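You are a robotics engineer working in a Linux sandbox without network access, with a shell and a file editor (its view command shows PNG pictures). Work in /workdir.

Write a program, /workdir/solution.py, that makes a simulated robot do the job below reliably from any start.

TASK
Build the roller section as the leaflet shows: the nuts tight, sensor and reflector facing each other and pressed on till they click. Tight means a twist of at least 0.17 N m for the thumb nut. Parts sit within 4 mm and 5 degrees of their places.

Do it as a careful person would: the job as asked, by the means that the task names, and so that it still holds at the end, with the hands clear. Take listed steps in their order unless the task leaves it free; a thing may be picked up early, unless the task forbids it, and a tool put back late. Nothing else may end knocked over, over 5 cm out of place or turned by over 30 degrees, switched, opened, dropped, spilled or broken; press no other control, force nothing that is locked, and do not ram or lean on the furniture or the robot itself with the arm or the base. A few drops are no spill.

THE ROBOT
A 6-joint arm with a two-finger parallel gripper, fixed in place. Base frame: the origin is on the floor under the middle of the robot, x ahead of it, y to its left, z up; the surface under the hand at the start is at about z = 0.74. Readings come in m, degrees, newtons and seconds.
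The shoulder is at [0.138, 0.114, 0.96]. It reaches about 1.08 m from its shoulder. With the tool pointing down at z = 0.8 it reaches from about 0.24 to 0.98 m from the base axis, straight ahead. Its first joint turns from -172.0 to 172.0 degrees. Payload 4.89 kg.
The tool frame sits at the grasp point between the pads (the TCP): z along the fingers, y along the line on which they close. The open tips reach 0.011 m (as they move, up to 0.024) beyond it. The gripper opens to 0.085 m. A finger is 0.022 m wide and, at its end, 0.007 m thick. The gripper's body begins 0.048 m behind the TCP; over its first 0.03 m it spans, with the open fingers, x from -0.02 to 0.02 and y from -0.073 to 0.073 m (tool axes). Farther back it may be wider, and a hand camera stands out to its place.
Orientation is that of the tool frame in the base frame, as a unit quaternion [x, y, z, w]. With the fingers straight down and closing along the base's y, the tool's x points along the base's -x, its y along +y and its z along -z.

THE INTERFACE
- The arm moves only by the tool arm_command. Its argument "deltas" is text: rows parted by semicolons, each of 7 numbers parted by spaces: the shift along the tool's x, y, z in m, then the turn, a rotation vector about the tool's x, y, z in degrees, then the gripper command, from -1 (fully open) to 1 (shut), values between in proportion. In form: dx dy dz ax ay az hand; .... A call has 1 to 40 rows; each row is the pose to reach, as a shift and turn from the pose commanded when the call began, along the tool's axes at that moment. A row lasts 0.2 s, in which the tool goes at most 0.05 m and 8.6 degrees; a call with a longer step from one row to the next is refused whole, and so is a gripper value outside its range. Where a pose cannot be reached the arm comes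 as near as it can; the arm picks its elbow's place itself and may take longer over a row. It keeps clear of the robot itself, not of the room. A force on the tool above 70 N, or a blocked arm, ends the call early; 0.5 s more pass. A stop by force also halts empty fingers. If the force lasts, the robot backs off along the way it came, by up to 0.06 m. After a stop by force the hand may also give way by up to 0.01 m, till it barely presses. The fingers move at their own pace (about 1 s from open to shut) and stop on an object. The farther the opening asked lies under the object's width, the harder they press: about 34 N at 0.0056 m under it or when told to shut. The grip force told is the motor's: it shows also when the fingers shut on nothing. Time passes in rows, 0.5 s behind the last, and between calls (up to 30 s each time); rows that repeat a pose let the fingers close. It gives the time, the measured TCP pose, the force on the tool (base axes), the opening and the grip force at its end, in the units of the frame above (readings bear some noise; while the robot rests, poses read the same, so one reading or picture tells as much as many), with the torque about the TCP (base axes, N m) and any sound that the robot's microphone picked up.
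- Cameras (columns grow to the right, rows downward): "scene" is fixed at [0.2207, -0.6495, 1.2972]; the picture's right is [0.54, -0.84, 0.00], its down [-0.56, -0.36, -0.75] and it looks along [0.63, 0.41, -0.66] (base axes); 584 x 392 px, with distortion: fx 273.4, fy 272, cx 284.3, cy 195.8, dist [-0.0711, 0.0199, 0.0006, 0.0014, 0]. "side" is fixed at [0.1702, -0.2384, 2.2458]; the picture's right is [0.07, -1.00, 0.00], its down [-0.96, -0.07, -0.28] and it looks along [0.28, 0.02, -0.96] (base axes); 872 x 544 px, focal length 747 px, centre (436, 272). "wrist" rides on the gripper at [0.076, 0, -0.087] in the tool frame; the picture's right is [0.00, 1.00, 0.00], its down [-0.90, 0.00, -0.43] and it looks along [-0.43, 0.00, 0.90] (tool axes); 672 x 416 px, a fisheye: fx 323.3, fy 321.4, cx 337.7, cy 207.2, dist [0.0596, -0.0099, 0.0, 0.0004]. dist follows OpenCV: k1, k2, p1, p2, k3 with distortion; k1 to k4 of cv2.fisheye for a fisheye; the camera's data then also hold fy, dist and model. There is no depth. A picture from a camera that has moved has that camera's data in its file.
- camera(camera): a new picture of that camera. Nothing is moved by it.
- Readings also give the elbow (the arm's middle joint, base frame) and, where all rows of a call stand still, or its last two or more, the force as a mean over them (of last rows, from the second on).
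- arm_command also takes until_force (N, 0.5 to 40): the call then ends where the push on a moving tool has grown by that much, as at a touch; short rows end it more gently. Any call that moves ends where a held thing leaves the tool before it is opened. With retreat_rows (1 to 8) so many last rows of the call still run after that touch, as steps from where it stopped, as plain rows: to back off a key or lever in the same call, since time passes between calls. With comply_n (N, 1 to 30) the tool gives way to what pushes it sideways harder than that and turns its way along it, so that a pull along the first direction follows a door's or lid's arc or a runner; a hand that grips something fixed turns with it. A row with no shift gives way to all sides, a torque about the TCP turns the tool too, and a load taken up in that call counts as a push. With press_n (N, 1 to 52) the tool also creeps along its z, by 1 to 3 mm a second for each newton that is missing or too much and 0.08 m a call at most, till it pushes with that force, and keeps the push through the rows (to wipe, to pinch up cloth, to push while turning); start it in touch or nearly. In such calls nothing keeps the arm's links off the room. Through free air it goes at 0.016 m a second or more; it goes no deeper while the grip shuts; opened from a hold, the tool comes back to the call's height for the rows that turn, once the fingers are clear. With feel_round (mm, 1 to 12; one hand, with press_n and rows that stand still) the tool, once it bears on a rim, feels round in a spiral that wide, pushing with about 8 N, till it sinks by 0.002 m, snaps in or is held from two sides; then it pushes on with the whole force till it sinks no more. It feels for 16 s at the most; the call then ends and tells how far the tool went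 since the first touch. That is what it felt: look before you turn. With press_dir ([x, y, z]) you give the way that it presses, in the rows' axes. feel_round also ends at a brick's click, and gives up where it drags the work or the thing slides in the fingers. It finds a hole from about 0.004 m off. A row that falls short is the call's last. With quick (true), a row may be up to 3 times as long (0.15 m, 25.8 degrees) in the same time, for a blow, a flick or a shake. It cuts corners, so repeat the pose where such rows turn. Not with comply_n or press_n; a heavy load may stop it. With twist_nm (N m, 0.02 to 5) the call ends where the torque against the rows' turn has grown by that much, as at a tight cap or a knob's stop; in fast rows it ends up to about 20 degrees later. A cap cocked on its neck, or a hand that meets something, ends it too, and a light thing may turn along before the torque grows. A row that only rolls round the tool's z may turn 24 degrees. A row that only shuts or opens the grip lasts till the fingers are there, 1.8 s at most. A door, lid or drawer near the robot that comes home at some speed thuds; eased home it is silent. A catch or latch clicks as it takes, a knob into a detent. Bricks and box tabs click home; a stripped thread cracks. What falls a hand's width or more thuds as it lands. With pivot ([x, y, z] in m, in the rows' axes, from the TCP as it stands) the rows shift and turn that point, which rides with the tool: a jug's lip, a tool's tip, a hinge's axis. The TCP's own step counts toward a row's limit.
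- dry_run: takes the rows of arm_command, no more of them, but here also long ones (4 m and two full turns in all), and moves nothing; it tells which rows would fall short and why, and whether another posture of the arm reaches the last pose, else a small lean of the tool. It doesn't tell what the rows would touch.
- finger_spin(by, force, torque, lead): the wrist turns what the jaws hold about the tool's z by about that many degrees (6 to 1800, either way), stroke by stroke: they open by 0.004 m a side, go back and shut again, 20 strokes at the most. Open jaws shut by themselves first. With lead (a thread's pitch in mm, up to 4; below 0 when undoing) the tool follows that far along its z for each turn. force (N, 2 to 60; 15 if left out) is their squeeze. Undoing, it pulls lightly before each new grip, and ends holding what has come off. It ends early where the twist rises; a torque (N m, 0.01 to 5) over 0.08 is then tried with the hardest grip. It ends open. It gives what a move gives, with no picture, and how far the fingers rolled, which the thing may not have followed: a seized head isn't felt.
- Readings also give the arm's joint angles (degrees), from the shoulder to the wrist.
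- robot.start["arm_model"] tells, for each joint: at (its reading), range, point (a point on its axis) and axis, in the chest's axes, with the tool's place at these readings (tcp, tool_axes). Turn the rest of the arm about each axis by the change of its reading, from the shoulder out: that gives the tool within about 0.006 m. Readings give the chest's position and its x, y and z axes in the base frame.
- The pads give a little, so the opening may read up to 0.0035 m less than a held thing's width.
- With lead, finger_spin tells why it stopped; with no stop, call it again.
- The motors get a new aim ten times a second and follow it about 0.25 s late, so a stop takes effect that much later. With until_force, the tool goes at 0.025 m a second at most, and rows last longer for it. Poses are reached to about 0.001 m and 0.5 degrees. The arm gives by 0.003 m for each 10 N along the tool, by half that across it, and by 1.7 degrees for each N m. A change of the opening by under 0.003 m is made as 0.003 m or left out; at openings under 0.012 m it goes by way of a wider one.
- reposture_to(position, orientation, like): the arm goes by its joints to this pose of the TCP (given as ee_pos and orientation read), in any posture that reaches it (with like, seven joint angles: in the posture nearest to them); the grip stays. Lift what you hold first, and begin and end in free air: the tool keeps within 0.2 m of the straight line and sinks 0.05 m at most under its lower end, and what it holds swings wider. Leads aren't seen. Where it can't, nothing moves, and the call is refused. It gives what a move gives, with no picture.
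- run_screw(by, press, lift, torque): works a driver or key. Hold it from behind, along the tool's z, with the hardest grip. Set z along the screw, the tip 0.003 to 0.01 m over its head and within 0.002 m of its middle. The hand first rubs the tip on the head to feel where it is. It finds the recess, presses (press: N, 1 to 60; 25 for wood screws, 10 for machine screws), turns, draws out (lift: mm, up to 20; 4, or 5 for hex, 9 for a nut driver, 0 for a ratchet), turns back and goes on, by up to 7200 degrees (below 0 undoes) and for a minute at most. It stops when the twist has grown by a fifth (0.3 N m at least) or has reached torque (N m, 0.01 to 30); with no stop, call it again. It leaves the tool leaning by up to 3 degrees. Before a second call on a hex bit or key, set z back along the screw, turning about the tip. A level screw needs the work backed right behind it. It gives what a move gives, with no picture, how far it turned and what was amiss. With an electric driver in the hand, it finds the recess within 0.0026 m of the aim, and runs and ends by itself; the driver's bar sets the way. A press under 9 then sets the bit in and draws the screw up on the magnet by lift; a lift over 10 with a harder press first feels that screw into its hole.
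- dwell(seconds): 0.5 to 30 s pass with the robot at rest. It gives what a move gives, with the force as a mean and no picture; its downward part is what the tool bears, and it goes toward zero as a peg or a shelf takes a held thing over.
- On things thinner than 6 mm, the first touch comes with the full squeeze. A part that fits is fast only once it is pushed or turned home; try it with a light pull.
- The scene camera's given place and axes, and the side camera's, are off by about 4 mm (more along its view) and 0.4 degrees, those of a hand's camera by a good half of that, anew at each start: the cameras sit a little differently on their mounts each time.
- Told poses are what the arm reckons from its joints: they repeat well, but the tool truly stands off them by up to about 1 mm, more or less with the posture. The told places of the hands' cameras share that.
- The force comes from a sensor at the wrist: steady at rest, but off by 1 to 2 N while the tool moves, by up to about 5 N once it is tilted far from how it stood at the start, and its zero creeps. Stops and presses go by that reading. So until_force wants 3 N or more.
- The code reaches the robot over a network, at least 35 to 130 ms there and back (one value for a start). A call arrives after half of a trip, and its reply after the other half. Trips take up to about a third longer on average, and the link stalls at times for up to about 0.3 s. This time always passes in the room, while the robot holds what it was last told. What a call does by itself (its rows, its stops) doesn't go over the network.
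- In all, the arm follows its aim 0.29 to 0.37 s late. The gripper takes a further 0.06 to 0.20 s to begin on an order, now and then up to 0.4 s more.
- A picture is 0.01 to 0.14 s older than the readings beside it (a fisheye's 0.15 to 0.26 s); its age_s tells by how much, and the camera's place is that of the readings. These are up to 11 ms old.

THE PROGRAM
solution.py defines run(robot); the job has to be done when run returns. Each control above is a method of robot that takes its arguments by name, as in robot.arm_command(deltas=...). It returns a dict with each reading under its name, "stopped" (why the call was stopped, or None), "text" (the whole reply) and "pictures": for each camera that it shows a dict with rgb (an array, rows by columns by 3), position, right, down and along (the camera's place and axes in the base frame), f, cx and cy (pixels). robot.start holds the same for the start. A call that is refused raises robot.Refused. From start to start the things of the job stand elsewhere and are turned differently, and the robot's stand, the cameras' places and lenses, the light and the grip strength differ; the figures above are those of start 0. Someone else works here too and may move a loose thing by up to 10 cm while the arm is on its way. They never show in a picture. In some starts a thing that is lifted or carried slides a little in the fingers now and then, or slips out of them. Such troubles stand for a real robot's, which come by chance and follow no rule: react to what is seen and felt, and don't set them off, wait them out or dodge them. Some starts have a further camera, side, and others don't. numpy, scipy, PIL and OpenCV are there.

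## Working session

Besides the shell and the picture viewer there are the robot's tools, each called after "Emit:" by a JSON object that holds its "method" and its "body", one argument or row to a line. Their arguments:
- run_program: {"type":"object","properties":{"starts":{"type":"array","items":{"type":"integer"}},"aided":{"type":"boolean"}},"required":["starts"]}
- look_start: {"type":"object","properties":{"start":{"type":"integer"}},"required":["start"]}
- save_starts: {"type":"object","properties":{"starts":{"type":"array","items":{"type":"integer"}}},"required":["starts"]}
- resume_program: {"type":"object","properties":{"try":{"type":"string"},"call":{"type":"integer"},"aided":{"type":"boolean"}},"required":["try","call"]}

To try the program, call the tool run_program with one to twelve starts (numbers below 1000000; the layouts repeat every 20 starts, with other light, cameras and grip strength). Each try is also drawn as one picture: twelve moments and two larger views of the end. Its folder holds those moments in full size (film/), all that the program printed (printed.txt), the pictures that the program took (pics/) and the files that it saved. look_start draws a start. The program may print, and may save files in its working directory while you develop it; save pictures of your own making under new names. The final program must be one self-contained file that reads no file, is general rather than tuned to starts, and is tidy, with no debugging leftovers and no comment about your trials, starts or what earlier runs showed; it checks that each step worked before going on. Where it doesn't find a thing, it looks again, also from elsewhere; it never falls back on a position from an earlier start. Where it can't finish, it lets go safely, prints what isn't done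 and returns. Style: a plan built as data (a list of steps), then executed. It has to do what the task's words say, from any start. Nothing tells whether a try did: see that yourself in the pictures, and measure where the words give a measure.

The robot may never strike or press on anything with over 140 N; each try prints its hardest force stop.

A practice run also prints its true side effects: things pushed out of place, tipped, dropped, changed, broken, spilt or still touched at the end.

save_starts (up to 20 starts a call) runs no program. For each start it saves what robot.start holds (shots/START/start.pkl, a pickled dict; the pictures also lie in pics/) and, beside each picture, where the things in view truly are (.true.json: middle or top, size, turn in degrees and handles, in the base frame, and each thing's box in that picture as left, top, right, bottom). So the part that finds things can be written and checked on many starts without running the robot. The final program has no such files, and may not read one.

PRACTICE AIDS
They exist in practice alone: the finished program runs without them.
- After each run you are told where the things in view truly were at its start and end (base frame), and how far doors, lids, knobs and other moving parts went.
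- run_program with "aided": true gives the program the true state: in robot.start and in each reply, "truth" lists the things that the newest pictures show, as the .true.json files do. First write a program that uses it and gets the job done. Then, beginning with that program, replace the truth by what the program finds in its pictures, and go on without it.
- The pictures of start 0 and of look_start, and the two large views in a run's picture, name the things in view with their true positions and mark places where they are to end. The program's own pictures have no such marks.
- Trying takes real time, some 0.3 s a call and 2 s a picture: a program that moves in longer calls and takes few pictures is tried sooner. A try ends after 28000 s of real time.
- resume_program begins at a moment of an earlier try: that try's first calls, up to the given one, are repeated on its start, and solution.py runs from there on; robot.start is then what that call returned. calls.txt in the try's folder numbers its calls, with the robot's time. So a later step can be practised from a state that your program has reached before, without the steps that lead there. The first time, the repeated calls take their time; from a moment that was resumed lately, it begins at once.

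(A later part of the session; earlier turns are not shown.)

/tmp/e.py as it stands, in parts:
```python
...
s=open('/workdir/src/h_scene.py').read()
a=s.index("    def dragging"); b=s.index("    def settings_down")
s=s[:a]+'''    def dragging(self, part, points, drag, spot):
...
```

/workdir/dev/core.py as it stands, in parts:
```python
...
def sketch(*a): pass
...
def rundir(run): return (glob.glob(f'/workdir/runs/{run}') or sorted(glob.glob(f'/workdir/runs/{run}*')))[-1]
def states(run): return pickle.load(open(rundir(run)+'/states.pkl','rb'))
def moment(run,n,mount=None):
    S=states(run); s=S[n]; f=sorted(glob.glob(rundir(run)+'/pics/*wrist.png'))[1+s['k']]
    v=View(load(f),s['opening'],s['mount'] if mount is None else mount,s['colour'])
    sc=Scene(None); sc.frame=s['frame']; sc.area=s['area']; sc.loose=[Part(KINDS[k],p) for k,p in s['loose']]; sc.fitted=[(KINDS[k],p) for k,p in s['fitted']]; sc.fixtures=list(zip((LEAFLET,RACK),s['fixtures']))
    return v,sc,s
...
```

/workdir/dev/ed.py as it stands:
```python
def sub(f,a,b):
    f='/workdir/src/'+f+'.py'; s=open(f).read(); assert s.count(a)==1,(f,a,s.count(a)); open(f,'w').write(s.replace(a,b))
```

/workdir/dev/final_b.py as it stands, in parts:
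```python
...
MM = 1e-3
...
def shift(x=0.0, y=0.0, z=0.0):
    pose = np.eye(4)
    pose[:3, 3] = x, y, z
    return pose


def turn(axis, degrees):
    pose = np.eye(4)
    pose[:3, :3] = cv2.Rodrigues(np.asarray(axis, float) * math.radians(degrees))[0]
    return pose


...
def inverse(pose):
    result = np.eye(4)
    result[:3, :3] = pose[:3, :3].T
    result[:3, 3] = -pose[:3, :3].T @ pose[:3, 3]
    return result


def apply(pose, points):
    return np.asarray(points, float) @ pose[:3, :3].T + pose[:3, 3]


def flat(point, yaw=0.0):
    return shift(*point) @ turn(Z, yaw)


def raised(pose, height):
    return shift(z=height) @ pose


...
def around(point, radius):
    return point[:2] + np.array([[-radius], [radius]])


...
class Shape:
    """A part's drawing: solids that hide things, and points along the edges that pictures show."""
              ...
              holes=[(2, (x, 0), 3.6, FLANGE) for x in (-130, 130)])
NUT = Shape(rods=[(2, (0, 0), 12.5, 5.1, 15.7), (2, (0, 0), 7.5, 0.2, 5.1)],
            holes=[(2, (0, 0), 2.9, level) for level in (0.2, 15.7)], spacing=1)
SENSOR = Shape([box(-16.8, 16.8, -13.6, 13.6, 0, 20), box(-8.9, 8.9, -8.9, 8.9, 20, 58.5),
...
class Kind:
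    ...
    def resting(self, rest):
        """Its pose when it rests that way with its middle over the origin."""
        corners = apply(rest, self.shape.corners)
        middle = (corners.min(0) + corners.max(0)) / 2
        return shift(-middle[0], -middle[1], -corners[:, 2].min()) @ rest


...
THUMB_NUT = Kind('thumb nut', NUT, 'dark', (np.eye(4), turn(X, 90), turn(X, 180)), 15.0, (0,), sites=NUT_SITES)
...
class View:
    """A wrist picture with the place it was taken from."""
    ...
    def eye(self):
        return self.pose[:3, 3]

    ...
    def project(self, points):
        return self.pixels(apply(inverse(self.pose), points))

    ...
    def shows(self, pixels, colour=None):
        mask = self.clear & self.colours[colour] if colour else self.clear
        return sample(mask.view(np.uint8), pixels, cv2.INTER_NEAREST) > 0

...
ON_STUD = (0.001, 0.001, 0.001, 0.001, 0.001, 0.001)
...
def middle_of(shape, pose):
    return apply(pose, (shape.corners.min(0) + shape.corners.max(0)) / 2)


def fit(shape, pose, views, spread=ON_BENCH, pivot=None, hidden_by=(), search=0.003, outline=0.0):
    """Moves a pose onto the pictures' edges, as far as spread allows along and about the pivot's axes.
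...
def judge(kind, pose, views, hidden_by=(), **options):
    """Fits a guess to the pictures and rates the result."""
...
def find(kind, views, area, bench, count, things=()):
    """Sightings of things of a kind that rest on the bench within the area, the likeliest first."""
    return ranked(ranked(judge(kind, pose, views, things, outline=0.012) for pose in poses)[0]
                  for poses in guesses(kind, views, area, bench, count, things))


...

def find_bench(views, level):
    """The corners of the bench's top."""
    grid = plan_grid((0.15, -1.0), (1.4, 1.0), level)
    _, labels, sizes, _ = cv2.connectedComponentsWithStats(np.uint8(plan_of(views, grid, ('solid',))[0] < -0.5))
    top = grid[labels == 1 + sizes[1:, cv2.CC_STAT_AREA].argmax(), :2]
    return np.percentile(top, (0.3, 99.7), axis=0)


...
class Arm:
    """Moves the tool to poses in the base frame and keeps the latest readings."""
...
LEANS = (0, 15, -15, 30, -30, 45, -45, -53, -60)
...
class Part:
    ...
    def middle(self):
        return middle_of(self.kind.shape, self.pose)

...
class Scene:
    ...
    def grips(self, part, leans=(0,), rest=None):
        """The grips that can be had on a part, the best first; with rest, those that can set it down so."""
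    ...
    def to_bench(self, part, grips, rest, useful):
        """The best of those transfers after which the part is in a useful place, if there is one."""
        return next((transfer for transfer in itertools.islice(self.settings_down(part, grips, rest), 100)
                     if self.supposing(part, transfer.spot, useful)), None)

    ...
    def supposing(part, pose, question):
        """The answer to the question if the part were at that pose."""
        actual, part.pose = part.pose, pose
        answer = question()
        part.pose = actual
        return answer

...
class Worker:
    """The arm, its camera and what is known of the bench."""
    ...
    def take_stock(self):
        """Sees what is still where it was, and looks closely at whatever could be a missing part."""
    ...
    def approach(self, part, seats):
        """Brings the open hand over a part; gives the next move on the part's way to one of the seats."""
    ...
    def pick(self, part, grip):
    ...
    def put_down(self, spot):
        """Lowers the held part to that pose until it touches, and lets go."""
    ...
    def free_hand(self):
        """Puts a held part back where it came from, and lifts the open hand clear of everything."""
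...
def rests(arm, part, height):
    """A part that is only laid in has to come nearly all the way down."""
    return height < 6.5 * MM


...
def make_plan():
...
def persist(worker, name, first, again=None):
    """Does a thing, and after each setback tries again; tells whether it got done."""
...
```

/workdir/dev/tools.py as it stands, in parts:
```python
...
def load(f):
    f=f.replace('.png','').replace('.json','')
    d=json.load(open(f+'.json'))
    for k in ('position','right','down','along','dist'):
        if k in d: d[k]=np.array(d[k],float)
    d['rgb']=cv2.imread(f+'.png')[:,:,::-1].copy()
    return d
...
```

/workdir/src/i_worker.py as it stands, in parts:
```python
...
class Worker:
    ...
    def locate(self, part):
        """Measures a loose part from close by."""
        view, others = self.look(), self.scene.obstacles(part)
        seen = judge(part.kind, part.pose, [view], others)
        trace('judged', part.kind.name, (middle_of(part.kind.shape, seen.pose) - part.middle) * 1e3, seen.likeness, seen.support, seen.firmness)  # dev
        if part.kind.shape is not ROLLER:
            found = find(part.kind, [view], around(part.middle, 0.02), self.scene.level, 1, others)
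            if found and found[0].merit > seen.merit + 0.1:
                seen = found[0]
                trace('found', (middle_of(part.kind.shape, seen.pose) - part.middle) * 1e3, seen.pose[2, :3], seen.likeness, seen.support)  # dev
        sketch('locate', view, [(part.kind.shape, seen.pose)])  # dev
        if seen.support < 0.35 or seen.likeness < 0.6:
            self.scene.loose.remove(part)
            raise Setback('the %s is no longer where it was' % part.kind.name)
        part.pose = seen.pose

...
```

View /workdir/v/ud3.png

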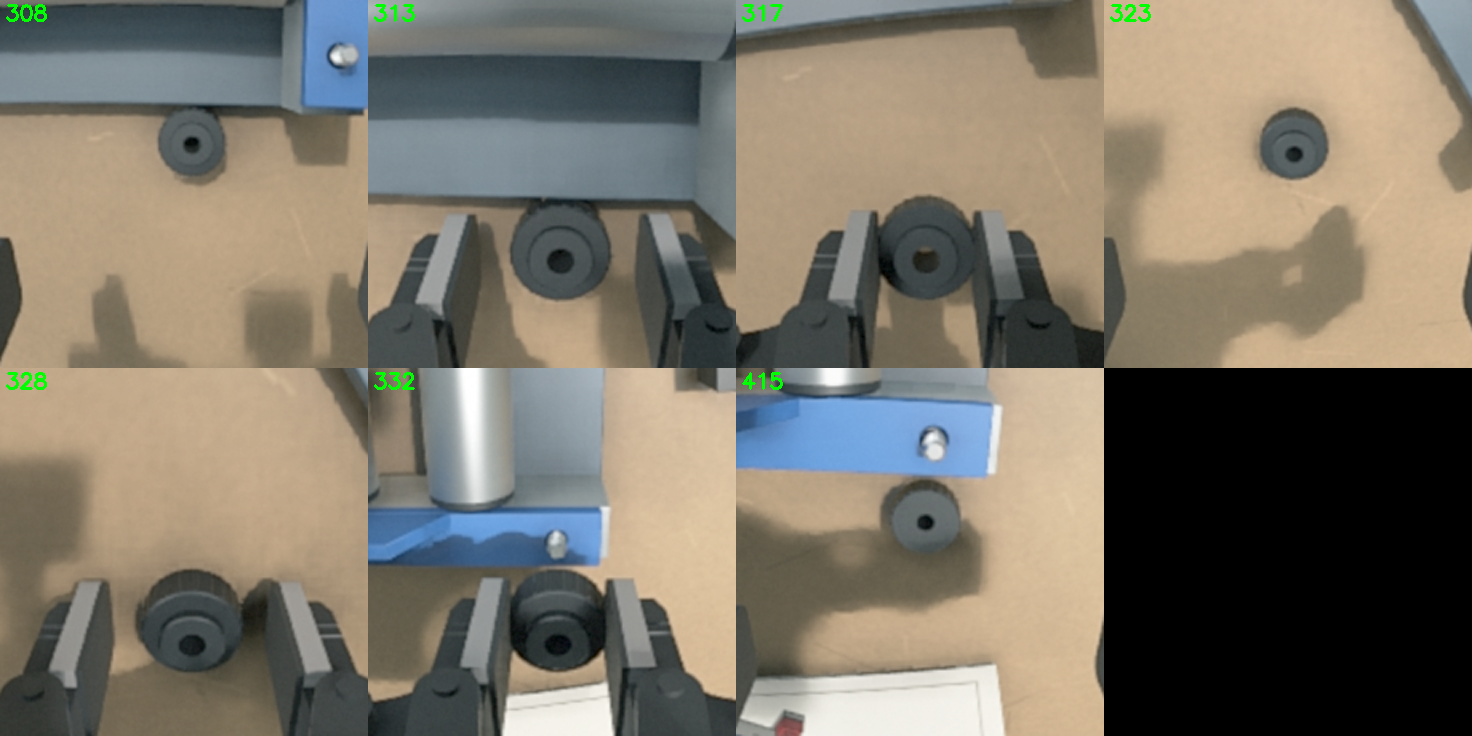

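```bash
cd /workdir/dev; export OMP_NUM_THREADS=1; cat > t_ud4.py <<'E'
from core import *
import glob, json, sys
BOSS = Shape(rods=[(2, (0, 0), 7.5, 0.2, 5.1)], spacing=1)
out=[]
runs=sorted(glob.glob('/workdir/runs/037_*')+glob.glob('/workdir/runs/034_*')+glob.glob('/workdir/runs/023_*')+['/workdir/runs/019_start0'])[int(sys.argv[1])::2]
for run in runs:
    files=sorted(glob.glob(run+'/pics/*_wrist.png'))[1:]
    col=None
    for f in files:
        d=json.load(open(f[:-4]+'.json'))
        if col is None:
            d['rgb']=cv2.imread(f)[:,:,::-1]; col=View(d,0.085,np.eye(4)).bench_colour
        if not 0.84<d['position'][2]<0.94: continue
        d['rgb']=cv2.imread(f)[:,:,::-1]; v=View(d,0.085,np.eye(4),col)
        # tool pose from the camera
        R=np.array([[0,-0.9,-0.43],[1,0,0],[0,-0.43,0.9]]); T=np.eye(4); T[:3,:3]=Rotation.from_matrix(R).as_matrix(); T[:3,3]=(0.076,0,-0.087)
        tool=v.pose@inverse(T); p=apply(tool,np.array([0,0,0.085]))
        if abs(p[2]-0.748)>0.012: continue
        px=v.project(p[None])
        g=np.mgrid[-12:13:3,-12:13:3].reshape(2,-1).T+px
        if (v.shows(g,'dark')|v.shows(g,'black')).mean()<0.6: continue
        found=find(THUMB_NUT,[v],around(p,0.02),0.74,1)
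        if not found or found[0].likeness<0.6 or found[0].support<0.4: continue
        m=middle_of(NUT,found[0].pose)
        up,down=(judge(THUMB_NUT,flat((*m[:2],0.74))@THUMB_NUT.resting(rest),[v],outline=0.012) for rest in THUMB_NUT.rests[::2])
        b=fit(BOSS,down.pose,[v],ON_STUD,search=0)
        print(f[14:-10],'%.1f'%found[0].pose[2,2],'up %.2f %.2f down %.2f %.2f  diff %.2f boss %.2f %.2f'%(up.likeness,up.support,down.likeness,down.support,down.merit-up.merit,b.support,b.firmness),flush=True)
        out.append((f,col,up.pose,down.pose,found[0].pose))
pickle.dump(out,open('st/ud%s.pkl'%sys.argv[1],'wb'))
E
(timeout 550 python3 t_ud4.py 0 > /tmp/ud0.txt 2>&1 &  timeout 550 python3 t_ud4.py 1 > /tmp/ud1.txt 2>&1; wait); cat /tmp/ud0.txt /tmp/ud1.txt | wc -l; cat /tmp/ud0.txt /tmp/ud1.txt | sort -k12 -n -r | head -30;  cat /tmp/ud0.txt /tmp/ud1.txt | sort -k10 -n -r | head -20
```

```text
190
019_start0/pics/453 1.0 up 0.99 0.73 down 0.99 0.71  diff -0.02 boss 0.67 0.66
037_start74/pics/366 -1.0 up 0.96 0.69 down 0.98 0.76  diff 0.09 boss 0.65 0.66
037_start74/pics/350 -1.0 up 0.83 0.66 down 0.83 0.67  diff 0.01 boss 0.55 0.55
019_start0/pics/379 -0.0 up 0.98 0.46 down 0.97 0.42  diff -0.05 boss 0.50 0.49
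019_start0/pics/552 -0.0 up 0.98 0.41 down 0.99 0.41  diff 0.01 boss 0.44 0.26
019_start0/pics/530 1.0 up 0.98 0.66 down 0.98 0.62  diff -0.04 boss 0.41 0.35
037_start77/pics/385 0.0 up 0.85 0.39 down 0.88 0.33  diff -0.03 boss 0.34 0.34
023_start57/pics/209 1.0 up 0.99 0.73 down 0.98 0.54  diff -0.20 boss 0.28 0.16
034_start64/pics/236 -0.0 up 0.68 0.27 down 0.71 0.31  diff 0.07 boss 0.25 0.18
023_start57/pics/246 1.0 up 0.99 0.74 down 0.98 0.53  diff -0.22 boss 0.25 0.21
023_start51/pics/305 1.0 up 0.99 0.80 down 0.99 0.33  diff -0.46 boss 0.25 0.14
037_start78/pics/075 -0.0 up 0.78 0.21 down 0.78 0.14  diff -0.07 boss 0.24 0.09
037_start77/pics/334 1.0 up 0.99 0.73 down 0.99 0.29  diff -0.44 boss 0.23 0.07
037_start77/pics/261 1.0 up 0.99 0.77 down 0.98 0.23  diff -0.56 boss 0.22 0.12
037_start75/pics/321 1.0 up 0.75 0.44 down 0.74 0.33  diff -0.12 boss 0.22 0.15
034_start66/pics/270 1.0 up 0.99 0.77 down 0.98 0.32  diff -0.46 boss 0.21 0.22
023_start52/pics/290 1.0 up 0.99 0.74 down 0.99 0.38  diff -0.36 boss 0.21 0.05
037_start73/pics/334 1.0 up 0.99 0.62 down 0.97 0.39  diff -0.25 boss 0.20 0.05
034_start65/pics/280 1.0 up 0.99 0.74 down 0.99 0.35  diff -0.39 boss 0.20 0.08
023_start53/pics/362 1.0 up 0.99 0.76 down 0.99 0.39  diff -0.37 boss 0.18 0.06
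023_start53/pics/307 1.0 up 0.98 0.70 down 0.94 0.38  diff -0.35 boss 0.18 0.07
034_start70/pics/404 1.0 up 0.99 0.79 down 0.99 0.25  diff -0.54 boss 0.17 0.04
034_start62/pics/316 1.0 up 0.99 0.71 down 0.99 0.11  diff -0.61 boss 0.17 0.03
037_start76/pics/123 0.0 up 0.82 0.21 down 0.83 0.15  diff -0.05 boss 0.16 0.05
037_start77/pics/214 1.0 up 0.98 0.75 down 0.95 0.27  diff -0.51 boss 0.14 0.08
034_start60/pics/347 1.0 up 0.99 0.75 down 0.99 0.41  diff -0.34 boss 0.13 0.03
037_start80/pics/227 1.0 up 0.99 0.73 down 0.99 0.49  diff -0.23 boss 0.09 0.08
037_start80/pics/264 1.0 up 0.99 0.69 down 0.99 0.45  diff -0.24 boss 0.07 0.04
037_start74/pics/461 1.0 up 0.89 0.74 down 0.85 0.45  diff -0.33 boss 0.07 0.04
023_start51/pics/226 1.0 up 0.99 0.66 down 0.98 0.35  diff -0.32 boss 0.07 0.06
037_start74/pics/366 -1.0 up 0.96 0.69 down 0.98 0.76  diff 0.09 boss 0.65 0.66
034_start64/pics/236 -0.0 up 0.68 0.27 down 0.71 0.31  diff 0.07 boss 0.25 0.18
037_start74/pics/350 -1.0 up 0.83 0.66 down 0.83 0.67  diff 0.01 boss 0.55 0.55
019_start0/pics/552 -0.0 up 0.98 0.41 down 0.99 0.41  diff 0.01 boss 0.44 0.26
Traceback (most recent call last):
Traceback (most recent call last):
NotADirectoryError: [Errno 20] Not a directory: 'st/ud1.pkl'
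NotADirectoryError: [Errno 20] Not a directory: 'st/ud0.pkl'
  File "/workdir/dev/t_ud4.py", line 29, in <module>
  File "/workdir/dev/t_ud4.py", line 29, in <module>
    pickle.dump(out,open('st/ud%s.pkl'%sys.argv[1],'wb'))
    pickle.dump(out,open('st/ud%s.pkl'%sys.argv[1],'wb'))
                    ~~~~^^^^^^^^^^^^^^^^^^^^^^^^^^^^^^^^
                    ~~~~^^^^^^^^^^^^^^^^^^^^^^^^^^^^^^^^
019_start0/pics/453 1.0 up 0.99 0.73 down 0.99 0.71  diff -0.02 boss 0.67 0.66
037_start77/pics/385 0.0 up 0.85 0.39 down 0.88 0.33  diff -0.03 boss 0.34 0.34
019_start0/pics/530 1.0 up 0.98 0.66 down 0.98 0.62  diff -0.04 boss 0.41 0.35
037_start76/pics/123 0.0 up 0.82 0.21 down 0.83 0.15  diff -0.05 boss 0.16 0.05
019_start0/pics/379 -0.0 up 0.98 0.46 down 0.97 0.42  diff -0.05 boss 0.50 0.49
037_start78/pics/075 -0.0 up 0.78 0.21 down 0.78 0.14  diff -0.07 boss 0.24 0.09
```

```bash
cd /workdir/dev; export OMP_NUM_THREADS=1; cat > t_ud5.py <<'E'
from core import *
L='019_start0/pics/453 019_start0/pics/530 019_start0/pics/379 019_start0/pics/552 037_start77/pics/385 023_start57/pics/209 034_start64/pics/236 037_start75/pics/321 023_start51/pics/305 037_start76/pics/123'.split()
ims=[]
for n in L:
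    im=cv2.imread('/workdir/runs/'+n+'_wrist.png')
    im=cv2.resize((255*(im/255.)**0.6).astype(np.uint8)[130:250,277:397],None,fx=2.4,fy=2.4,interpolation=cv2.INTER_CUBIC)
    cv2.putText(im,n.replace('/pics/',' '),(5,20),0,0.6,(0,255,0),2); ims.append(im)
cv2.imwrite('/workdir/v/ud5.png',np.vstack([np.hstack(ims[:5]),np.hstack(ims[5:])]))
E
python3 t_ud5.py
```

```text
(no output)
```

View /workdir/v/ud5.png

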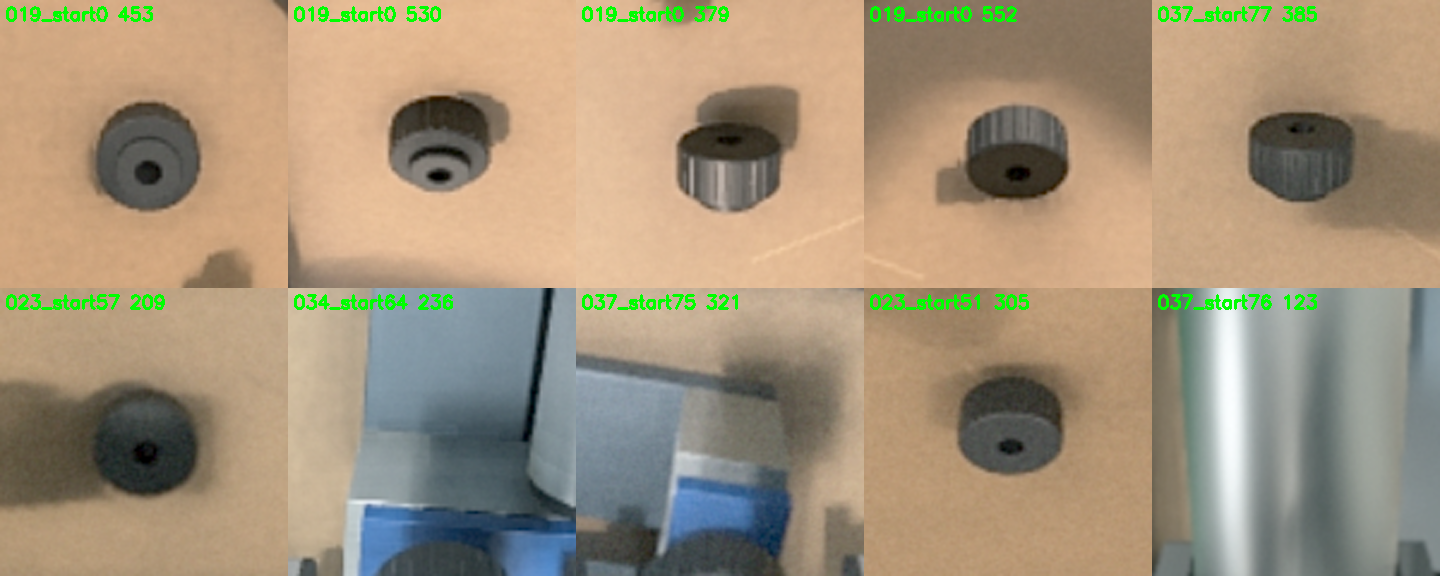

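```bash
cd /workdir/dev; cat ed.py mk mkfinal; cat log.py | head -60; cat x_guide.py
```

```text
def sub(f,a,b):
    f='/workdir/src/'+f+'.py'; s=open(f).read(); assert s.count(a)==1,(f,a,s.count(a)); open(f,'w').write(s.replace(a,b))
#!/bin/bash
cd /workdir; cat src/*.py dev/log.py "$@" > solution.py; python3 -m py_compile solution.py
#!/bin/bash
cd /workdir; cat src/*.py | grep -v '# dev$' > solution.py; python3 -m py_compile solution.py
awk 'length > 120 {print "LONG", FNR}' solution.py
grep -nE 'trace|sketch|keep_state|true_held|truth|open\(|pickle|# dev' solution.py
python3 - <<'PY'
import ast,re,collections
s=open('solution.py').read(); t=ast.parse(s)
words=collections.Counter(re.findall(r'\w+',s))
names=set()
for n in ast.walk(t):
    if isinstance(n,(ast.FunctionDef,ast.ClassDef)): names.add(n.name)
    elif isinstance(n,ast.Name) and isinstance(n.ctx,ast.Store): names.add(n.id)
    elif isinstance(n,ast.Attribute) and isinstance(n.ctx,ast.Store): names.add(n.attr)
    elif isinstance(n,ast.alias): names.add(n.asname or n.name)
print('used once:',[n for n in names if words[n]<2])
for f in ast.walk(t):
    if isinstance(f,ast.FunctionDef):
        st={n.id for n in ast.walk(f) if isinstance(n,ast.Name) and isinstance(n.ctx,ast.Store)}|{a.arg for a in f.args.args}
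        ld={n.id for n in ast.walk(f) if isinstance(n,ast.Name) and isinstance(n.ctx,ast.Load)}
        if st-ld-{'_','self'}: print('unused in',f.name,st-ld-{'_','self'})
print(len(s.splitlines()),'lines')
PY


import pickle as _pickle
np.set_printoptions(precision=4, suppress=True, linewidth=220)
_T = {'f': None, 'n': 0}
def _fmt(x):
    if isinstance(x, (list, tuple)): return "(" + " ".join(_fmt(y) for y in x) + ")"
    if isinstance(x, np.ndarray): return "[" + " ".join("%.4g" % round(y, 4 if abs(x).max() < 1.5 else 2) for y in x.ravel()) + "]"
    return "%.3g" % x if isinstance(x, (float, np.floating)) and abs(x) < 100 else str(x)
def trace(*a):
    if _T['f'] is None: _T['f'] = open('trace.txt', 'w', buffering=1)
    print('%3d' % _T['n'], *[_fmt(x) for x in a], file=_T['f'])
def sketch(name, view, items):
    sc = 2
    im = cv2.resize((255 * (view.rgb[:, :, ::-1] / 255.) ** 0.8).astype(np.uint8), None, fx=sc, fy=sc, interpolation=cv2.INTER_CUBIC)
    for k, (shape, pose) in enumerate(items):
        _, uv, _ = visible_edges(view, shape, pose, items[k + 1:])
        for u, v in uv:
            cv2.circle(im, (int(round(((u + .5) * sc - .5) * 16)), int(round(((v + .5) * sc - .5) * 16))), 12, (0, 255, 0) if k == 0 else (255, 0, 255), -1, cv2.LINE_AA, 4)
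    cv2.imwrite('sk_%03d_%s.jpg' % (_T['n'], name), im)
_STATES = {}
def keep_state(w):
    sc = w.scene
    _STATES[_T['n']] = dict(k=len(_STATES), opening=w.arm.opening, tool=w.arm.pose, mount=w.mount, colour=w.bench_colour, frame=sc.frame, area=sc.area,
        held=w.held, origin=w.part and w.part.pose, part=w.part and w.part.kind.name, loose=[(p.kind.name, p.pose) for p in sc.loose], fitted=[(k.name, s) for k, s in sc.fitted], fixtures=[p for _, p in sc.fixtures])
def true_held(w, pads, expected):
    if w.robot.truth:
        c = middle_of(w.part.kind.shape, pads @ expected)
        t = min(w.robot.truth, key=lambda t: np.linalg.norm(np.array(t['centre']) - c))
        trace('   true', t['name'], (np.array(t['centre']) - c) @ pads[:3, :3] * 1e3, 'tilt', t['tilt'], 'mine', (middle_of(w.part.kind.shape, w.arm.pose @ w.held) - c) @ pads[:3, :3] * 1e3)
class Logged:
    def __init__(self, robot):
        self._r = robot; self.start = robot.start; self.Refused = robot.Refused; self.log = []; self.truth = robot.start.get('truth')
    def __getattr__(self, name):
        f = getattr(self._r, name)
        def call(**kw):
            r = f(**kw); _T['n'] += 1
            self.log.append((_T['n'], name, kw, {k: v for k, v in r.items() if k != 'pictures'}))
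            if r.get('truth'): self.truth = r['truth']
            extra = [l for l in r['text'].split('\n') if l and l.split(':')[0] not in ('time_s','ee_pos','orientation','contact_force','mean force','ft_torque','opening','grasp_force','joint angles','elbow','chest position','chest axes',"joints allow a turn about the tool's z of",'taken')]
            opts = {k: v for k, v in kw.items() if k != 'deltas'}
            if name != 'camera' and (extra or opts):
                trace('   >', name.replace('arm_command', ''), opts, 't', r.get('time_s'), str(r.get('ee_pos')), 'F', r.get('contact_force'), 'T', r.get('ft_torque'), 'o', r.get('opening'), [e.replace(': the force on the tool changed by as much as was asked; the commanded pose now lies on the row\'s line, as far along as the tool got', ' (touch)') for e in extra])
            return r
        return call
    def save(self):
        _pickle.dump({k: v for k, v in self.start.items() if k != 'pictures'}, open('start.pkl', 'wb'))
        _pickle.dump(self.log, open('log.pkl', 'wb')); _pickle.dump(_STATES, open('states.pkl', 'wb'))

_run = run
def run(robot):
    robot = Logged(robot)
    try:
        _run(robot)
    finally:
        robot.save()
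def _run(robot):
    plan = make_plan()
    w = restored(robot, [s.kind for s in plan if s.action is place])
    step = [s for s in plan if s.name == 'side guide 2'][0]
    w.take_stock()
    print(carry_out(w, step))
    w.free_hand()
```

```bash
cd /workdir/dev; export OMP_NUM_THREADS=1; cat > e8.py <<'E'
from ed import sub
sub('c_parts','''NUT = Shape(rods=[(2, (0, 0), 12.5, 5.1, 15.7), (2, (0, 0), 7.5, 0.2, 5.1)],
''','''NUT_BOSS = Shape(rods=[(2, (0, 0), 7.5, 0.2, 5.1)], spacing=1)
NUT = Shape(rods=[(2, (0, 0), 12.5, 5.1, 15.7), *NUT_BOSS.rods],
''')
sub('f_find','''def find_bench(views, level):''','''def right_way_up(seen, views, things):
    """A standing nut's sighting, turned over if need be. Boss up it fits either way, so the boss decides."""
    over = judge(THUMB_NUT, seen.pose @ shift(z=15.9 * MM) @ turn(X, 180), views, things, outline=0.012)
    inverted, upright = sorted((seen, over), key=lambda sighting: sighting.pose[2, 2])
    boss = fit(NUT_BOSS, inverted.pose, views, ON_STUD, search=0).support
    trace('way up', seen.pose[2, 2], upright.merit, inverted.merit, boss)  # dev
    return inverted if inverted.merit + boss > upright.merit + 0.22 else upright


def find_bench(views, level):''')
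sub('i_worker','''        sketch('locate', view, [(part.kind.shape, seen.pose)])  # dev
''','''        if part.kind is THUMB_NUT and abs(seen.pose[2, 2]) > 0.7:
            seen = right_way_up(seen, [view], others)
        sketch('locate', view, [(part.kind.shape, seen.pose)])  # dev
''')
E
PYTHONPATH=. python3 e8.py
python3 - <<'E'
s=open('t_ud4.py').read()
i=s.index("        b=fit(BOSS")
s=s[:i]+'''        if abs(found[0].pose[2,2])<0.7 or found[0].likeness<0.78: continue
        res=[]
        trace=lambda *a: res.append(a[3]+a[4]-a[2])
        r=[right_way_up(x,[v],()).pose[2,2] for x in (up,down)]
        print(f[14:-10],'%.0f %.0f'%tuple(r),'%.2f %.2f'%tuple(res),flush=True)
'''
open('t_ud6.py','w').write(s)
E
(timeout 550 python3 t_ud6.py 0 > /tmp/ud0.txt 2>&1 &  timeout 550 python3 t_ud6.py 1 > /tmp/ud1.txt 2>&1; wait); cat /tmp/ud0.txt /tmp/ud1.txt | wc -l; cat /tmp/ud0.txt /tmp/ud1.txt | sort -k4 -n -r | head -10;  cat /tmp/ud0.txt /tmp/ud1.txt | sort -k5 -n -r | head -10
```

```text
14
  File "/workdir/dev/t_ud6.py", line 30, in <module>
  File "/workdir/dev/t_ud6.py", line 30, in <module>
way up -0.9999999999759392 1.7573385592970912 1.460592970858179 0.0001091516482191966
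way up 0.999999999967348 1.7553409670958915 1.458851772609977 0.00011442329742415632
way up 0.9999999999318298 1.7038240859049099 1.335670466292795 0.0
way up -0.9999999999817734 1.7008055435141896 1.3357890859076045 0.0
TypeError: not enough arguments for format string
TypeError: not enough arguments for format string
Traceback (most recent call last):
Traceback (most recent call last):
way up -0.9999999999759392 1.7573385592970912 1.460592970858179 0.0001091516482191966
way up 0.999999999967348 1.7553409670958915 1.458851772609977 0.00011442329742415632
way up -0.9999999999817734 1.7008055435141896 1.3357890859076045 0.0
way up 0.9999999999318298 1.7038240859049099 1.335670466292795 0.0
TypeError: not enough arguments for format string
TypeError: not enough arguments for format string
Traceback (most recent call last):
Traceback (most recent call last):
  File "/workdir/dev/t_ud6.py", line 30, in <module>
  File "/workdir/dev/t_ud6.py", line 30, in <module>
```

```bash
cd /workdir/dev; export OMP_NUM_THREADS=1; sed -i "s/        trace=lambda \*a: res.append/        right_way_up.__globals__['trace']=lambda *a: res.append/" t_ud6.py
(timeout 550 python3 t_ud6.py 0 > /tmp/ud0.txt 2>&1 &  timeout 550 python3 t_ud6.py 1 > /tmp/ud1.txt 2>&1; wait); cat /tmp/ud0.txt /tmp/ud1.txt | wc -l; cat /tmp/ud0.txt /tmp/ud1.txt | sort -k4 -n -r | head -10;  cat /tmp/ud0.txt /tmp/ud1.txt | sort -k5 -n -r | head -10
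```

```text
173
037_start74/pics/366 -1 -1 0.74 0.74
019_start0/pics/453 -1 -1 0.65 0.64
037_start74/pics/350 -1 -1 0.56 0.56
019_start0/pics/530 -1 -1 0.37 0.38
023_start57/pics/209 1 1 0.07 0.07
023_start57/pics/246 1 1 0.04 0.04
037_start73/pics/334 1 1 -0.06 -0.04
037_start75/pics/331 1 1 -0.13 0.01
037_start80/pics/227 1 1 -0.14 -0.14
023_start52/pics/290 1 1 -0.15 -0.14
037_start74/pics/366 -1 -1 0.74 0.74
019_start0/pics/453 -1 -1 0.65 0.64
037_start74/pics/350 -1 -1 0.56 0.56
019_start0/pics/530 -1 -1 0.37 0.38
023_start57/pics/209 1 1 0.07 0.07
023_start57/pics/246 1 1 0.04 0.04
037_start75/pics/331 1 1 -0.13 0.01
037_start73/pics/334 1 1 -0.06 -0.04
037_start80/pics/227 1 1 -0.14 -0.14
023_start52/pics/290 1 1 -0.15 -0.14
```

```bash
cd /workdir; cat > dev/x_flip.py <<'E'
def _run(robot):
    plan = make_plan()
    w = Worker(robot, [s.kind for s in plan if s.action is place])
    persist(w, 'survey', w.survey)
    sc = w.scene
    nuts = [p for p in sc.loose if p.kind is THUMB_NUT]
    step = [s for s in plan if s.name == 'thumb nut 1'][0]
    seats = [step.seat @ turn(Z, yaw) for yaw in step.way.yaws]
    for part in nuts[:2]:
        try:
            for rest, nxt in ((THUMB_NUT.rests[1], THUMB_NUT.rests[2]), (THUMB_NUT.rests[2], None)):
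                def turning(rest):
                    return list(itertools.islice(sc.grips(part, LEANS, rest), 8))
                real = sc.transfer
                sc.transfer = lambda p, s: sc.to_bench(part, turning(rest), rest, lambda: nxt is None or turning(nxt))
                try:
                    t = w.approach(part, seats)
                finally:
                    sc.transfer = real
                w.pick(part, t.grip); w.put_down(t.spot)
            trace('TURNED OVER', part.middle)
            part.pose = flat((*part.middle[:2], sc.level)) @ THUMB_NUT.resting(np.eye(4))
            for _ in range(6):
                t = w.approach(part, seats)
                trace('BELIEF', part.pose[2, 2], t.seat is not None)
                if t.seat is not None: break
                w.pick(part, t.grip); w.put_down(t.spot)
        except Setback as e:
            trace('SETBACK', e); w.free_hand(); w.take_stock()
    w.free_hand()
E
dev/mk dev/x_flip.py
```

```text
(no output)
```

Emit:
{"method": "run_program", "body": {
  "starts": [57,73,64,51]
}}

```text
start 57: the program ran to its end; ended at 199 s after 69 calls; force stops 0; side effects: none; picture: runs/038_start57/film.png
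truly, at the start (base frame, m): roller frame middle [0.772, -0.044, 0.77], turned -180.0 degrees; steel roller middle [0.73, 0.364, 0.764], turned -90.0 degrees; steel roller middle [0.73, 0.214, 0.764], turned -90.0 degrees; steel roller middle [0.73, 0.166, 0.764], turned -90.0 degrees; brake roller middle [0.73, 0.314, 0.764], turned -90.0 degrees; steel roller middle [0.73, 0.264, 0.764], turned -90.0 degrees; side guide middle [0.76, -0.254, 0.755], turned 0.0 degrees; side guide middle [0.703, -0.299, 0.755], turned 3.0 degrees; thumb nut middle [0.968, -0.439, 0.748], turned -71.0 degrees; thumb nut middle [0.569, -0.039, 0.748], turned 158.0 degrees; thumb nut middle [0.64, -0.484, 0.748], turned 117.0 degrees; thumb nut middle [0.927, -0.383, 0.748], turned -141.0 degrees; beam sensor middle [0.753, -0.4, 0.754], turned 167.0 degrees; reflector middle [0.715, -0.537, 0.751], turned -31.0 degrees
truly, at the end (base frame, m): roller frame middle [0.772, -0.044, 0.77], turned -180.0 degrees; steel roller middle [0.73, 0.364, 0.764], turned -90.0 degrees; steel roller middle [0.73, 0.214, 0.764], turned -90.0 degrees; steel roller middle [0.73, 0.166, 0.764], turned -90.0 degrees; brake roller middle [0.73, 0.314, 0.764], turned -90.0 degrees; steel roller middle [0.73, 0.264, 0.764], turned -90.0 degrees; side guide middle [0.76, -0.254, 0.755], turned 0.0 degrees; side guide middle [0.703, -0.299, 0.755], turned 3.0 degrees; thumb nut middle [0.968, -0.439, 0.748], turned -71.0 degrees; thumb nut middle [0.569, -0.039, 0.748], turned 158.0 degrees; thumb nut middle [0.64, -0.484, 0.748], turned 117.0 degrees; thumb nut middle [0.927, -0.383, 0.748], turned -141.0 degrees; beam sensor middle [0.753, -0.4, 0.754], turned 167.0 degrees; reflector middle [0.715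, -0.537, 0.751], turned -31.0 degrees

start 73: the program ran to its end; ended at 196 s after 69 calls; force stops 0; side effects: none; picture: runs/038_start73/film.png
truly, at the start (base frame, m): roller frame middle [0.676, -0.093, 0.77], turned -80.0 degrees; steel roller middle [0.68, 0.314, 0.764], turned -90.0 degrees; steel roller middle [0.68, 0.164, 0.764], turned -90.0 degrees; steel roller middle [0.68, 0.116, 0.764], turned -90.0 degrees; brake roller middle [0.68, 0.264, 0.764], turned -90.0 degrees; steel roller middle [0.68, 0.214, 0.764], turned -90.0 degrees; side guide middle [0.643, -0.305, 0.755], turned -6.0 degrees; side guide middle [0.717, -0.392, 0.755], turned -3.0 degrees; thumb nut middle [0.657, -0.458, 0.748], turned -170.0 degrees; thumb nut middle [0.897, -0.508, 0.748], turned 30.0 degrees; thumb nut middle [0.846, -0.598, 0.748], turned 151.0 degrees; thumb nut middle [0.638, -0.552, 0.748], turned -117.0 degrees; beam sensor middle [0.573, -0.594, 0.754], turned -12.0 degrees; reflector middle [0.776, -0.494, 0.751], turned 15.0 degrees
truly, at the end (base frame, m): roller frame middle [0.676, -0.093, 0.77], turned -80.0 degrees; steel roller middle [0.68, 0.314, 0.764], turned -90.0 degrees; steel roller middle [0.68, 0.164, 0.764], turned -90.0 degrees; steel roller middle [0.68, 0.116, 0.764], turned -90.0 degrees; brake roller middle [0.68, 0.264, 0.764], turned -90.0 degrees; steel roller middle [0.68, 0.214, 0.764], turned -90.0 degrees; side guide middle [0.643, -0.305, 0.755], turned -6.0 degrees; side guide middle [0.717, -0.392, 0.755], turned -3.0 degrees; thumb nut middle [0.657, -0.458, 0.748], turned -170.0 degrees; thumb nut middle [0.897, -0.508, 0.748], turned 30.0 degrees; thumb nut middle [0.846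, -0.598, 0.748], turned 151.0 degrees; thumb nut middle [0.638, -0.552, 0.748], turned -117.0 degrees; beam sensor middle [0.573, -0.594, 0.754], turned -12.0 degrees; reflector middle [0.776, -0.494, 0.751], turned 15.0 degrees

start 64: the program ran to its end; ended at 159 s after 63 calls; force stops 0; side effects: none; picture: runs/038_start64/film.png
truly, at the start (base frame, m): roller frame middle [0.518, -0.136, 0.77], turned -8.0 degrees; steel roller middle [0.53, 0.264, 0.764], turned -90.0 degrees; steel roller middle [0.53, 0.114, 0.764], turned -90.0 degrees; steel roller middle [0.53, 0.066, 0.764], turned -90.0 degrees; brake roller middle [0.53, 0.214, 0.764], turned -90.0 degrees; steel roller middle [0.53, 0.164, 0.764], turned -90.0 degrees; side guide middle [0.542, -0.345, 0.755], turned 8.0 degrees; side guide middle [0.527, -0.401, 0.755], turned 0.0 degrees; thumb nut middle [0.472, -0.448, 0.748], turned 77.0 degrees; thumb nut middle [0.814, -0.538, 0.748], turned 1.0 degrees; thumb nut middle [0.618, -0.653, 0.748], turned 149.0 degrees; thumb nut middle [0.427, -0.646, 0.748], turned 126.0 degrees; beam sensor middle [0.565, -0.494, 0.754], turned 103.0 degrees; reflector middle [0.708, -0.473, 0.751], turned 110.0 degrees
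truly, at the end (base frame, m): roller frame middle [0.518, -0.136, 0.77], turned -8.0 degrees; steel roller middle [0.53, 0.264, 0.764], turned -90.0 degrees; steel roller middle [0.53, 0.114, 0.764], turned -90.0 degrees; steel roller middle [0.53, 0.066, 0.764], turned -90.0 degrees; brake roller middle [0.53, 0.214, 0.764], turned -90.0 degrees; steel roller middle [0.53, 0.164, 0.764], turned -90.0 degrees; side guide middle [0.542, -0.345, 0.755], turned 8.0 degrees; side guide middle [0.527, -0.401, 0.755], turned 0.0 degrees; thumb nut middle [0.472, -0.448, 0.748], turned 77.0 degrees; thumb nut middle [0.814, -0.538, 0.748], turned 1.0 degrees; thumb nut middle [0.618, -0.653, 0.748], turned 149.0 degrees; thumb nut middle [0.427, -0.646, 0.748], turned 126.0 degrees; beam sensor middle [0.565, -0.494, 0.754], turned 103.0 degrees; reflector middle [0.708, -0.473, 0.751], turned 110.0 degrees; leaflet middle [0.887, -0.08, 0.873], turned -106.0 degrees

start 51: the program ran to its end; ended at 197 s after 69 calls; force stops 0; side effects: none; picture: runs/038_start51/film.png
truly, at the start (base frame, m): roller frame middle [0.655, -0.142, 0.77], turned -94.0 degrees; steel roller middle [0.68, 0.264, 0.764], turned -90.0 degrees; steel roller middle [0.68, 0.114, 0.764], turned -90.0 degrees; steel roller middle [0.68, 0.066, 0.764], turned -90.0 degrees; brake roller middle [0.68, 0.214, 0.764], turned -90.0 degrees; steel roller middle [0.68, 0.164, 0.764], turned -90.0 degrees; side guide middle [0.762, -0.34, 0.755], turned -3.0 degrees; side guide middle [0.752, -0.45, 0.755], turned -1.0 degrees; thumb nut middle [0.531, -0.585, 0.748], turned 139.0 degrees; thumb nut middle [0.835, -0.628, 0.748], turned 106.0 degrees; thumb nut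 middle [0.687, -0.542, 0.748], turned -13.0 degrees; thumb nut middle [0.701, -0.495, 0.748], turned -79.0 degrees; beam sensor middle [0.528, -0.432, 0.754], turned 153.0 degrees; reflector middle [0.808, -0.543, 0.751], turned 53.0 degrees
truly, at the end (base frame, m): roller frame middle [0.655, -0.142, 0.77], turned -94.0 degrees; steel roller middle [0.68, 0.264, 0.764], turned -90.0 degrees; steel roller middle [0.68, 0.114, 0.764], turned -90.0 degrees; steel roller middle [0.68, 0.066, 0.764], turned -90.0 degrees; brake roller middle [0.68, 0.214, 0.764], turned -90.0 degrees; steel roller middle [0.68, 0.164, 0.764], turned -90.0 degrees; side guide middle [0.762, -0.34, 0.755], turned -3.0 degrees; side guide middle [0.752, -0.45, 0.755], turned -1.0 degrees; thumb nut middle [0.531, -0.585, 0.748], turned 139.0 degrees; thumb nut middle [0.835, -0.628, 0.748], turned 106.0 degrees; thumb nut middle [0.687, -0.542, 0.748], turned -13.0 degrees; thumb nut middle [0.701, -0.495, 0.748], turned -79.0 degrees; beam sensor middle [0.528, -0.432, 0.754], turned 153.0 degrees; reflector middle [0.808, -0.543, 0.751], turned 53.0 degrees
```

```bash
cd /workdir; cp dev/final_b.py solution.py; for s in 57 64; do grep -v '   >' runs/038_start$s/trace.txt | cut -c1-150 | tail -22; done
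```

```text
  0 STEP survey
 13 frames (([0.7699 -0.0462] 0.967 0.577) ([0.7699 -0.0462] 0.964 0.577))
 21 mount [0.41 1.33 -1.18 -1.57 2.02 3.15] frame [0.7717 -0.0445 0.74] 179.98772650537214 (0.653 0.667 0.653 0.692)
 21 sightings side guide (([0.7596 -0.2544 0.7548] 1 0.99 0.63 0.61) ([0.7034 -0.2991 0.755] 1 0.98 0.6 0.57) ([0.7054 -0.306 0.7436] -0.5 0.95 0.51 0
 21 sightings thumb nut (([0.6408 -0.4848 0.7478] 1 0.97 0.77 0.78) ([0.9681 -0.4399 0.7477] 1 0.96 0.71 0.69) ([0.9274 -0.3834 0.7478] 1 0.96 0.69 0.
 21 sightings sensor (([0.753 -0.3998 0.7537] 0 0.96 0.56 0.52) ([0.7461 -0.4363 0.7849] 1 0.64 0.24 0.22))
 21 sightings reflector (([0.7156 -0.5379 0.7508] -0.1 0.97 0.57 0.54) ([0.7256 -0.5095 0.7858] 1 0.76 0.2 0.17))
 21 SETBACK the hand cannot get at the thumb nut
 41 frame again 0.614
 41 kept ((steel roller 0.922 0.426 0.427))
 41 leads steel roller (([0.7314 0.2645 0.7648] 1 0.92 0.43 0.43) ([0.7685 -0.0423 0.779] 1 0.92 0.37 0.2) ([0.7338 0.2709 0.755] 1 0.91 0.25 0.23) ([
 47 sightings steel roller (([0.7299 0.2638 0.7642] 1 0.95 0.64 0.49) ([0.7299 0.2638 0.7642] 1 0.95 0.63 0.49))
 47 SETBACK the hand cannot get at the thumb nut
 67 frame again 0.619
 67 kept ()
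  0 STEP survey
 13 frames (([0.5182 -0.1344] 0.964 0.735) ([0.5182 -0.1344] 0.964 0.734))
 21 mount [-0.73 0.25 1.91 2.28 1.12 -1.15] frame [0.5174 -0.1349 0.74] -7.95 (0.789 0.785 0.763 0.789)
 21 sightings side guide (([0.5265 -0.4004 0.7547] 1 0.99 0.87 0.8) ([0.5409 -0.3443 0.7548] 1 0.99 0.83 0.79) ([0.5416 -0.3516 0.7434] -0.5 0.91 0.45
 21 sightings thumb nut (([0.4266 -0.6452 0.7477] 1 0.97 0.86 0.87) ([0.8139 -0.5378 0.7477] 1 0.97 0.84 0.85) ([0.6173 -0.6529 0.7477] 1 0.97 0.83 0.
 21 sightings sensor (([0.564 -0.4935 0.7536] -0 0.97 0.74 0.69) ([0.593 -0.4861 0.7849] 1 0.67 0.26 0.24))
 21 sightings reflector (([0.7076 -0.4718 0.7507] -0.1 0.99 0.69 0.65) ([0.6757 -0.4785 0.7859] 1 0.69 0.21 0.21))
 21 SETBACK the hand cannot get at the thumb nut
 41 frame again 0.737
 41 kept ()
 41 SETBACK the hand cannot get at the thumb nut
 61 frame again 0.774
 61 kept ()
```

```bash
cd /workdir/dev; export OMP_NUM_THREADS=1; sed -n 1,25p t_plan.py; cat > t_flip.py <<'E'
from core import *
run='038_start57'
S=states(run); n=sorted(S)[-1]
v,sc,s=moment(run,n)
class R: start=pickle.load(open(rundir(run)+'/start.pkl','rb'))
arm=Arm(R); sc.kinematics=arm.kinematics
nuts=[p for p in sc.loose if p.kind is THUMB_NUT]
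real=THUMB_NUT.resting
for up in (0,0.003,0.006):
  THUMB_NUT.resting=lambda rest: raised(real(rest),up*(rest[2,2]<-0.9))
  for part in nuts:
    def turning(rest): return list(itertools.islice(sc.grips(part, LEANS, rest), 8))
    a=turning(THUMB_NUT.rests[1])
    t=sc.to_bench(part,a,THUMB_NUT.rests[1],lambda: True)
    t2=sc.to_bench(part,a,THUMB_NUT.rests[1],lambda: turning(THUMB_NUT.rests[2]))
    print(up,part.middle,len(a),t is not None,t2 is not None, t2 and sc.supposing(part,t2.spot,lambda: sc.to_bench(part,turning(THUMB_NUT.rests[2]),THUMB_NUT.rests[2],lambda: True) is not None))
E
timeout 500 python3 t_flip.py
```

```text
from core import *
import time
for st in map(int,sys.argv[1:]) if sys.argv[1:] else range(20):
    S=pickle.load(open(f'/workdir/shots/{st}/start.pkl','rb'))
    sc=Scene(Kinematics(S)); sc.area=np.array([[.385,-.84],[1.17,.55]]) if st!=9 else np.array([[.335,-.74],[1.115,.65]])
    T=truth(st); sc.frame=[p for n,s,p in T if n=='roller frame'][0]
    sc.loose=[Part(KINDS[{'beam sensor':'sensor'}.get(n,n)],p) for n,s,p in T if n!='roller frame']
    for p in sc.loose:
        if p.kind.shape is not ROLLER: p.pose=raised(p.pose,0.74-apply(p.pose,p.kind.shape.corners)[:,2].min())
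    out=[]
    if os.environ.get('UD'):
        for p in [p for p in sc.loose if p.kind is THUMB_NUT][:2]: p.pose=flat((*p.middle[:2],.74))@THUMB_NUT.resting(THUMB_NUT.rests[2])
    def go(p,seats):
        t0=time.time(); o=[]
        for _ in range(6):
            t=sc.transfer(p,seats)
            if t is None: o.append('FAIL'); break
            if t.seat is not None: sc.loose.remove(p); sc.fitted.append((p.kind,t.seat)); break
            goal=t.spot@inverse(t.grip.held)
            sc.loose.remove(p); r=sc.low_route(raised(t.grip.pose,LIFT),raised(goal,.03),t.grip.width,apply(t.grip.held,p.kind.shape.hull)); sc.loose.append(p)
            o.append('c%d '%t.grip.cost+'r%.2f l%d/%d w%d d%.2f->%d%s'%(np.hypot(*(p.middle-sc.kinematics.base)[:2]),math.degrees(math.acos(min(1,-t.grip.pose[2,2]))),t.grip.roll,t.grip.width*1e3,np.linalg.norm(p.middle-middle_of(p.kind.shape,t.spot)),math.degrees(math.acos(-goal[2,2])),' z'+'/'.join('%d'%((q[2,3]-.74)*1e3) for q in r) if r else ' NOROUTE')); p.pose=t.spot
        if o: out.append(p.kind.name[-6:]+': '+' | '.join(o)+' (%.1fs)'%(time.time()-t0))
    for x,p in zip(SLOTS,[p for p in sc.loose if p.kind.shape is ROLLER]):
        s=shift(x*MM,0,AXLE_LEVEL*MM); go(p,[s,s@turn(Z,180)])
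    for a,p in zip((0,180),[p for p in sc.loose if p.kind is SIDE_GUIDE]): go(p,[turn(Z,a)@shift(0,.093,.047)])
0 [ 0.6408 -0.4848  0.7478] 7 True False None
0 [ 0.9681 -0.4399  0.7477] 0 False False None
0 [ 0.9274 -0.3834  0.7478] 4 True False None
0 [ 0.5697 -0.0384  0.7478] 1 True False None
0.003 [ 0.6408 -0.4848  0.7478] 7 True True True
0.003 [ 0.9681 -0.4399  0.7477] 0 False False None
0.003 [ 0.9274 -0.3834  0.7478] 4 True False None
0.003 [ 0.5697 -0.0384  0.7478] 1 True True True
0.006 [ 0.6408 -0.4848  0.7478] 7 True True True
0.006 [ 0.9681 -0.4399  0.7477] 0 False False None
0.006 [ 0.9274 -0.3834  0.7478] 4 True True True
0.006 [ 0.5697 -0.0384  0.7478] 1 True True True
```

```bash
cd /workdir; python3 - <<'E'
s=open('dev/x_flip.py').read()
s=s.replace("    for part in nuts[:2]:\n","    resting = THUMB_NUT.resting\n    nuts.sort(key=lambda p: abs(np.linalg.norm((p.middle - sc.kinematics.base)[:2]) - 0.6))\n    for part in nuts[:2]:\n        THUMB_NUT.resting = lambda rest: raised(resting(rest), 0.003 * (rest[2, 2] < -0.9))\n")
s=s.replace("            trace('TURNED OVER', part.middle)\n","            trace('TURNED OVER', part.middle); THUMB_NUT.resting = resting\n")
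s=s.replace("w.free_hand(); w.take_stock()","w.free_hand()")
open('dev/x_flip.py','w').write(s)
E
dev/mk dev/x_flip.py
```

```text
(no output)
```

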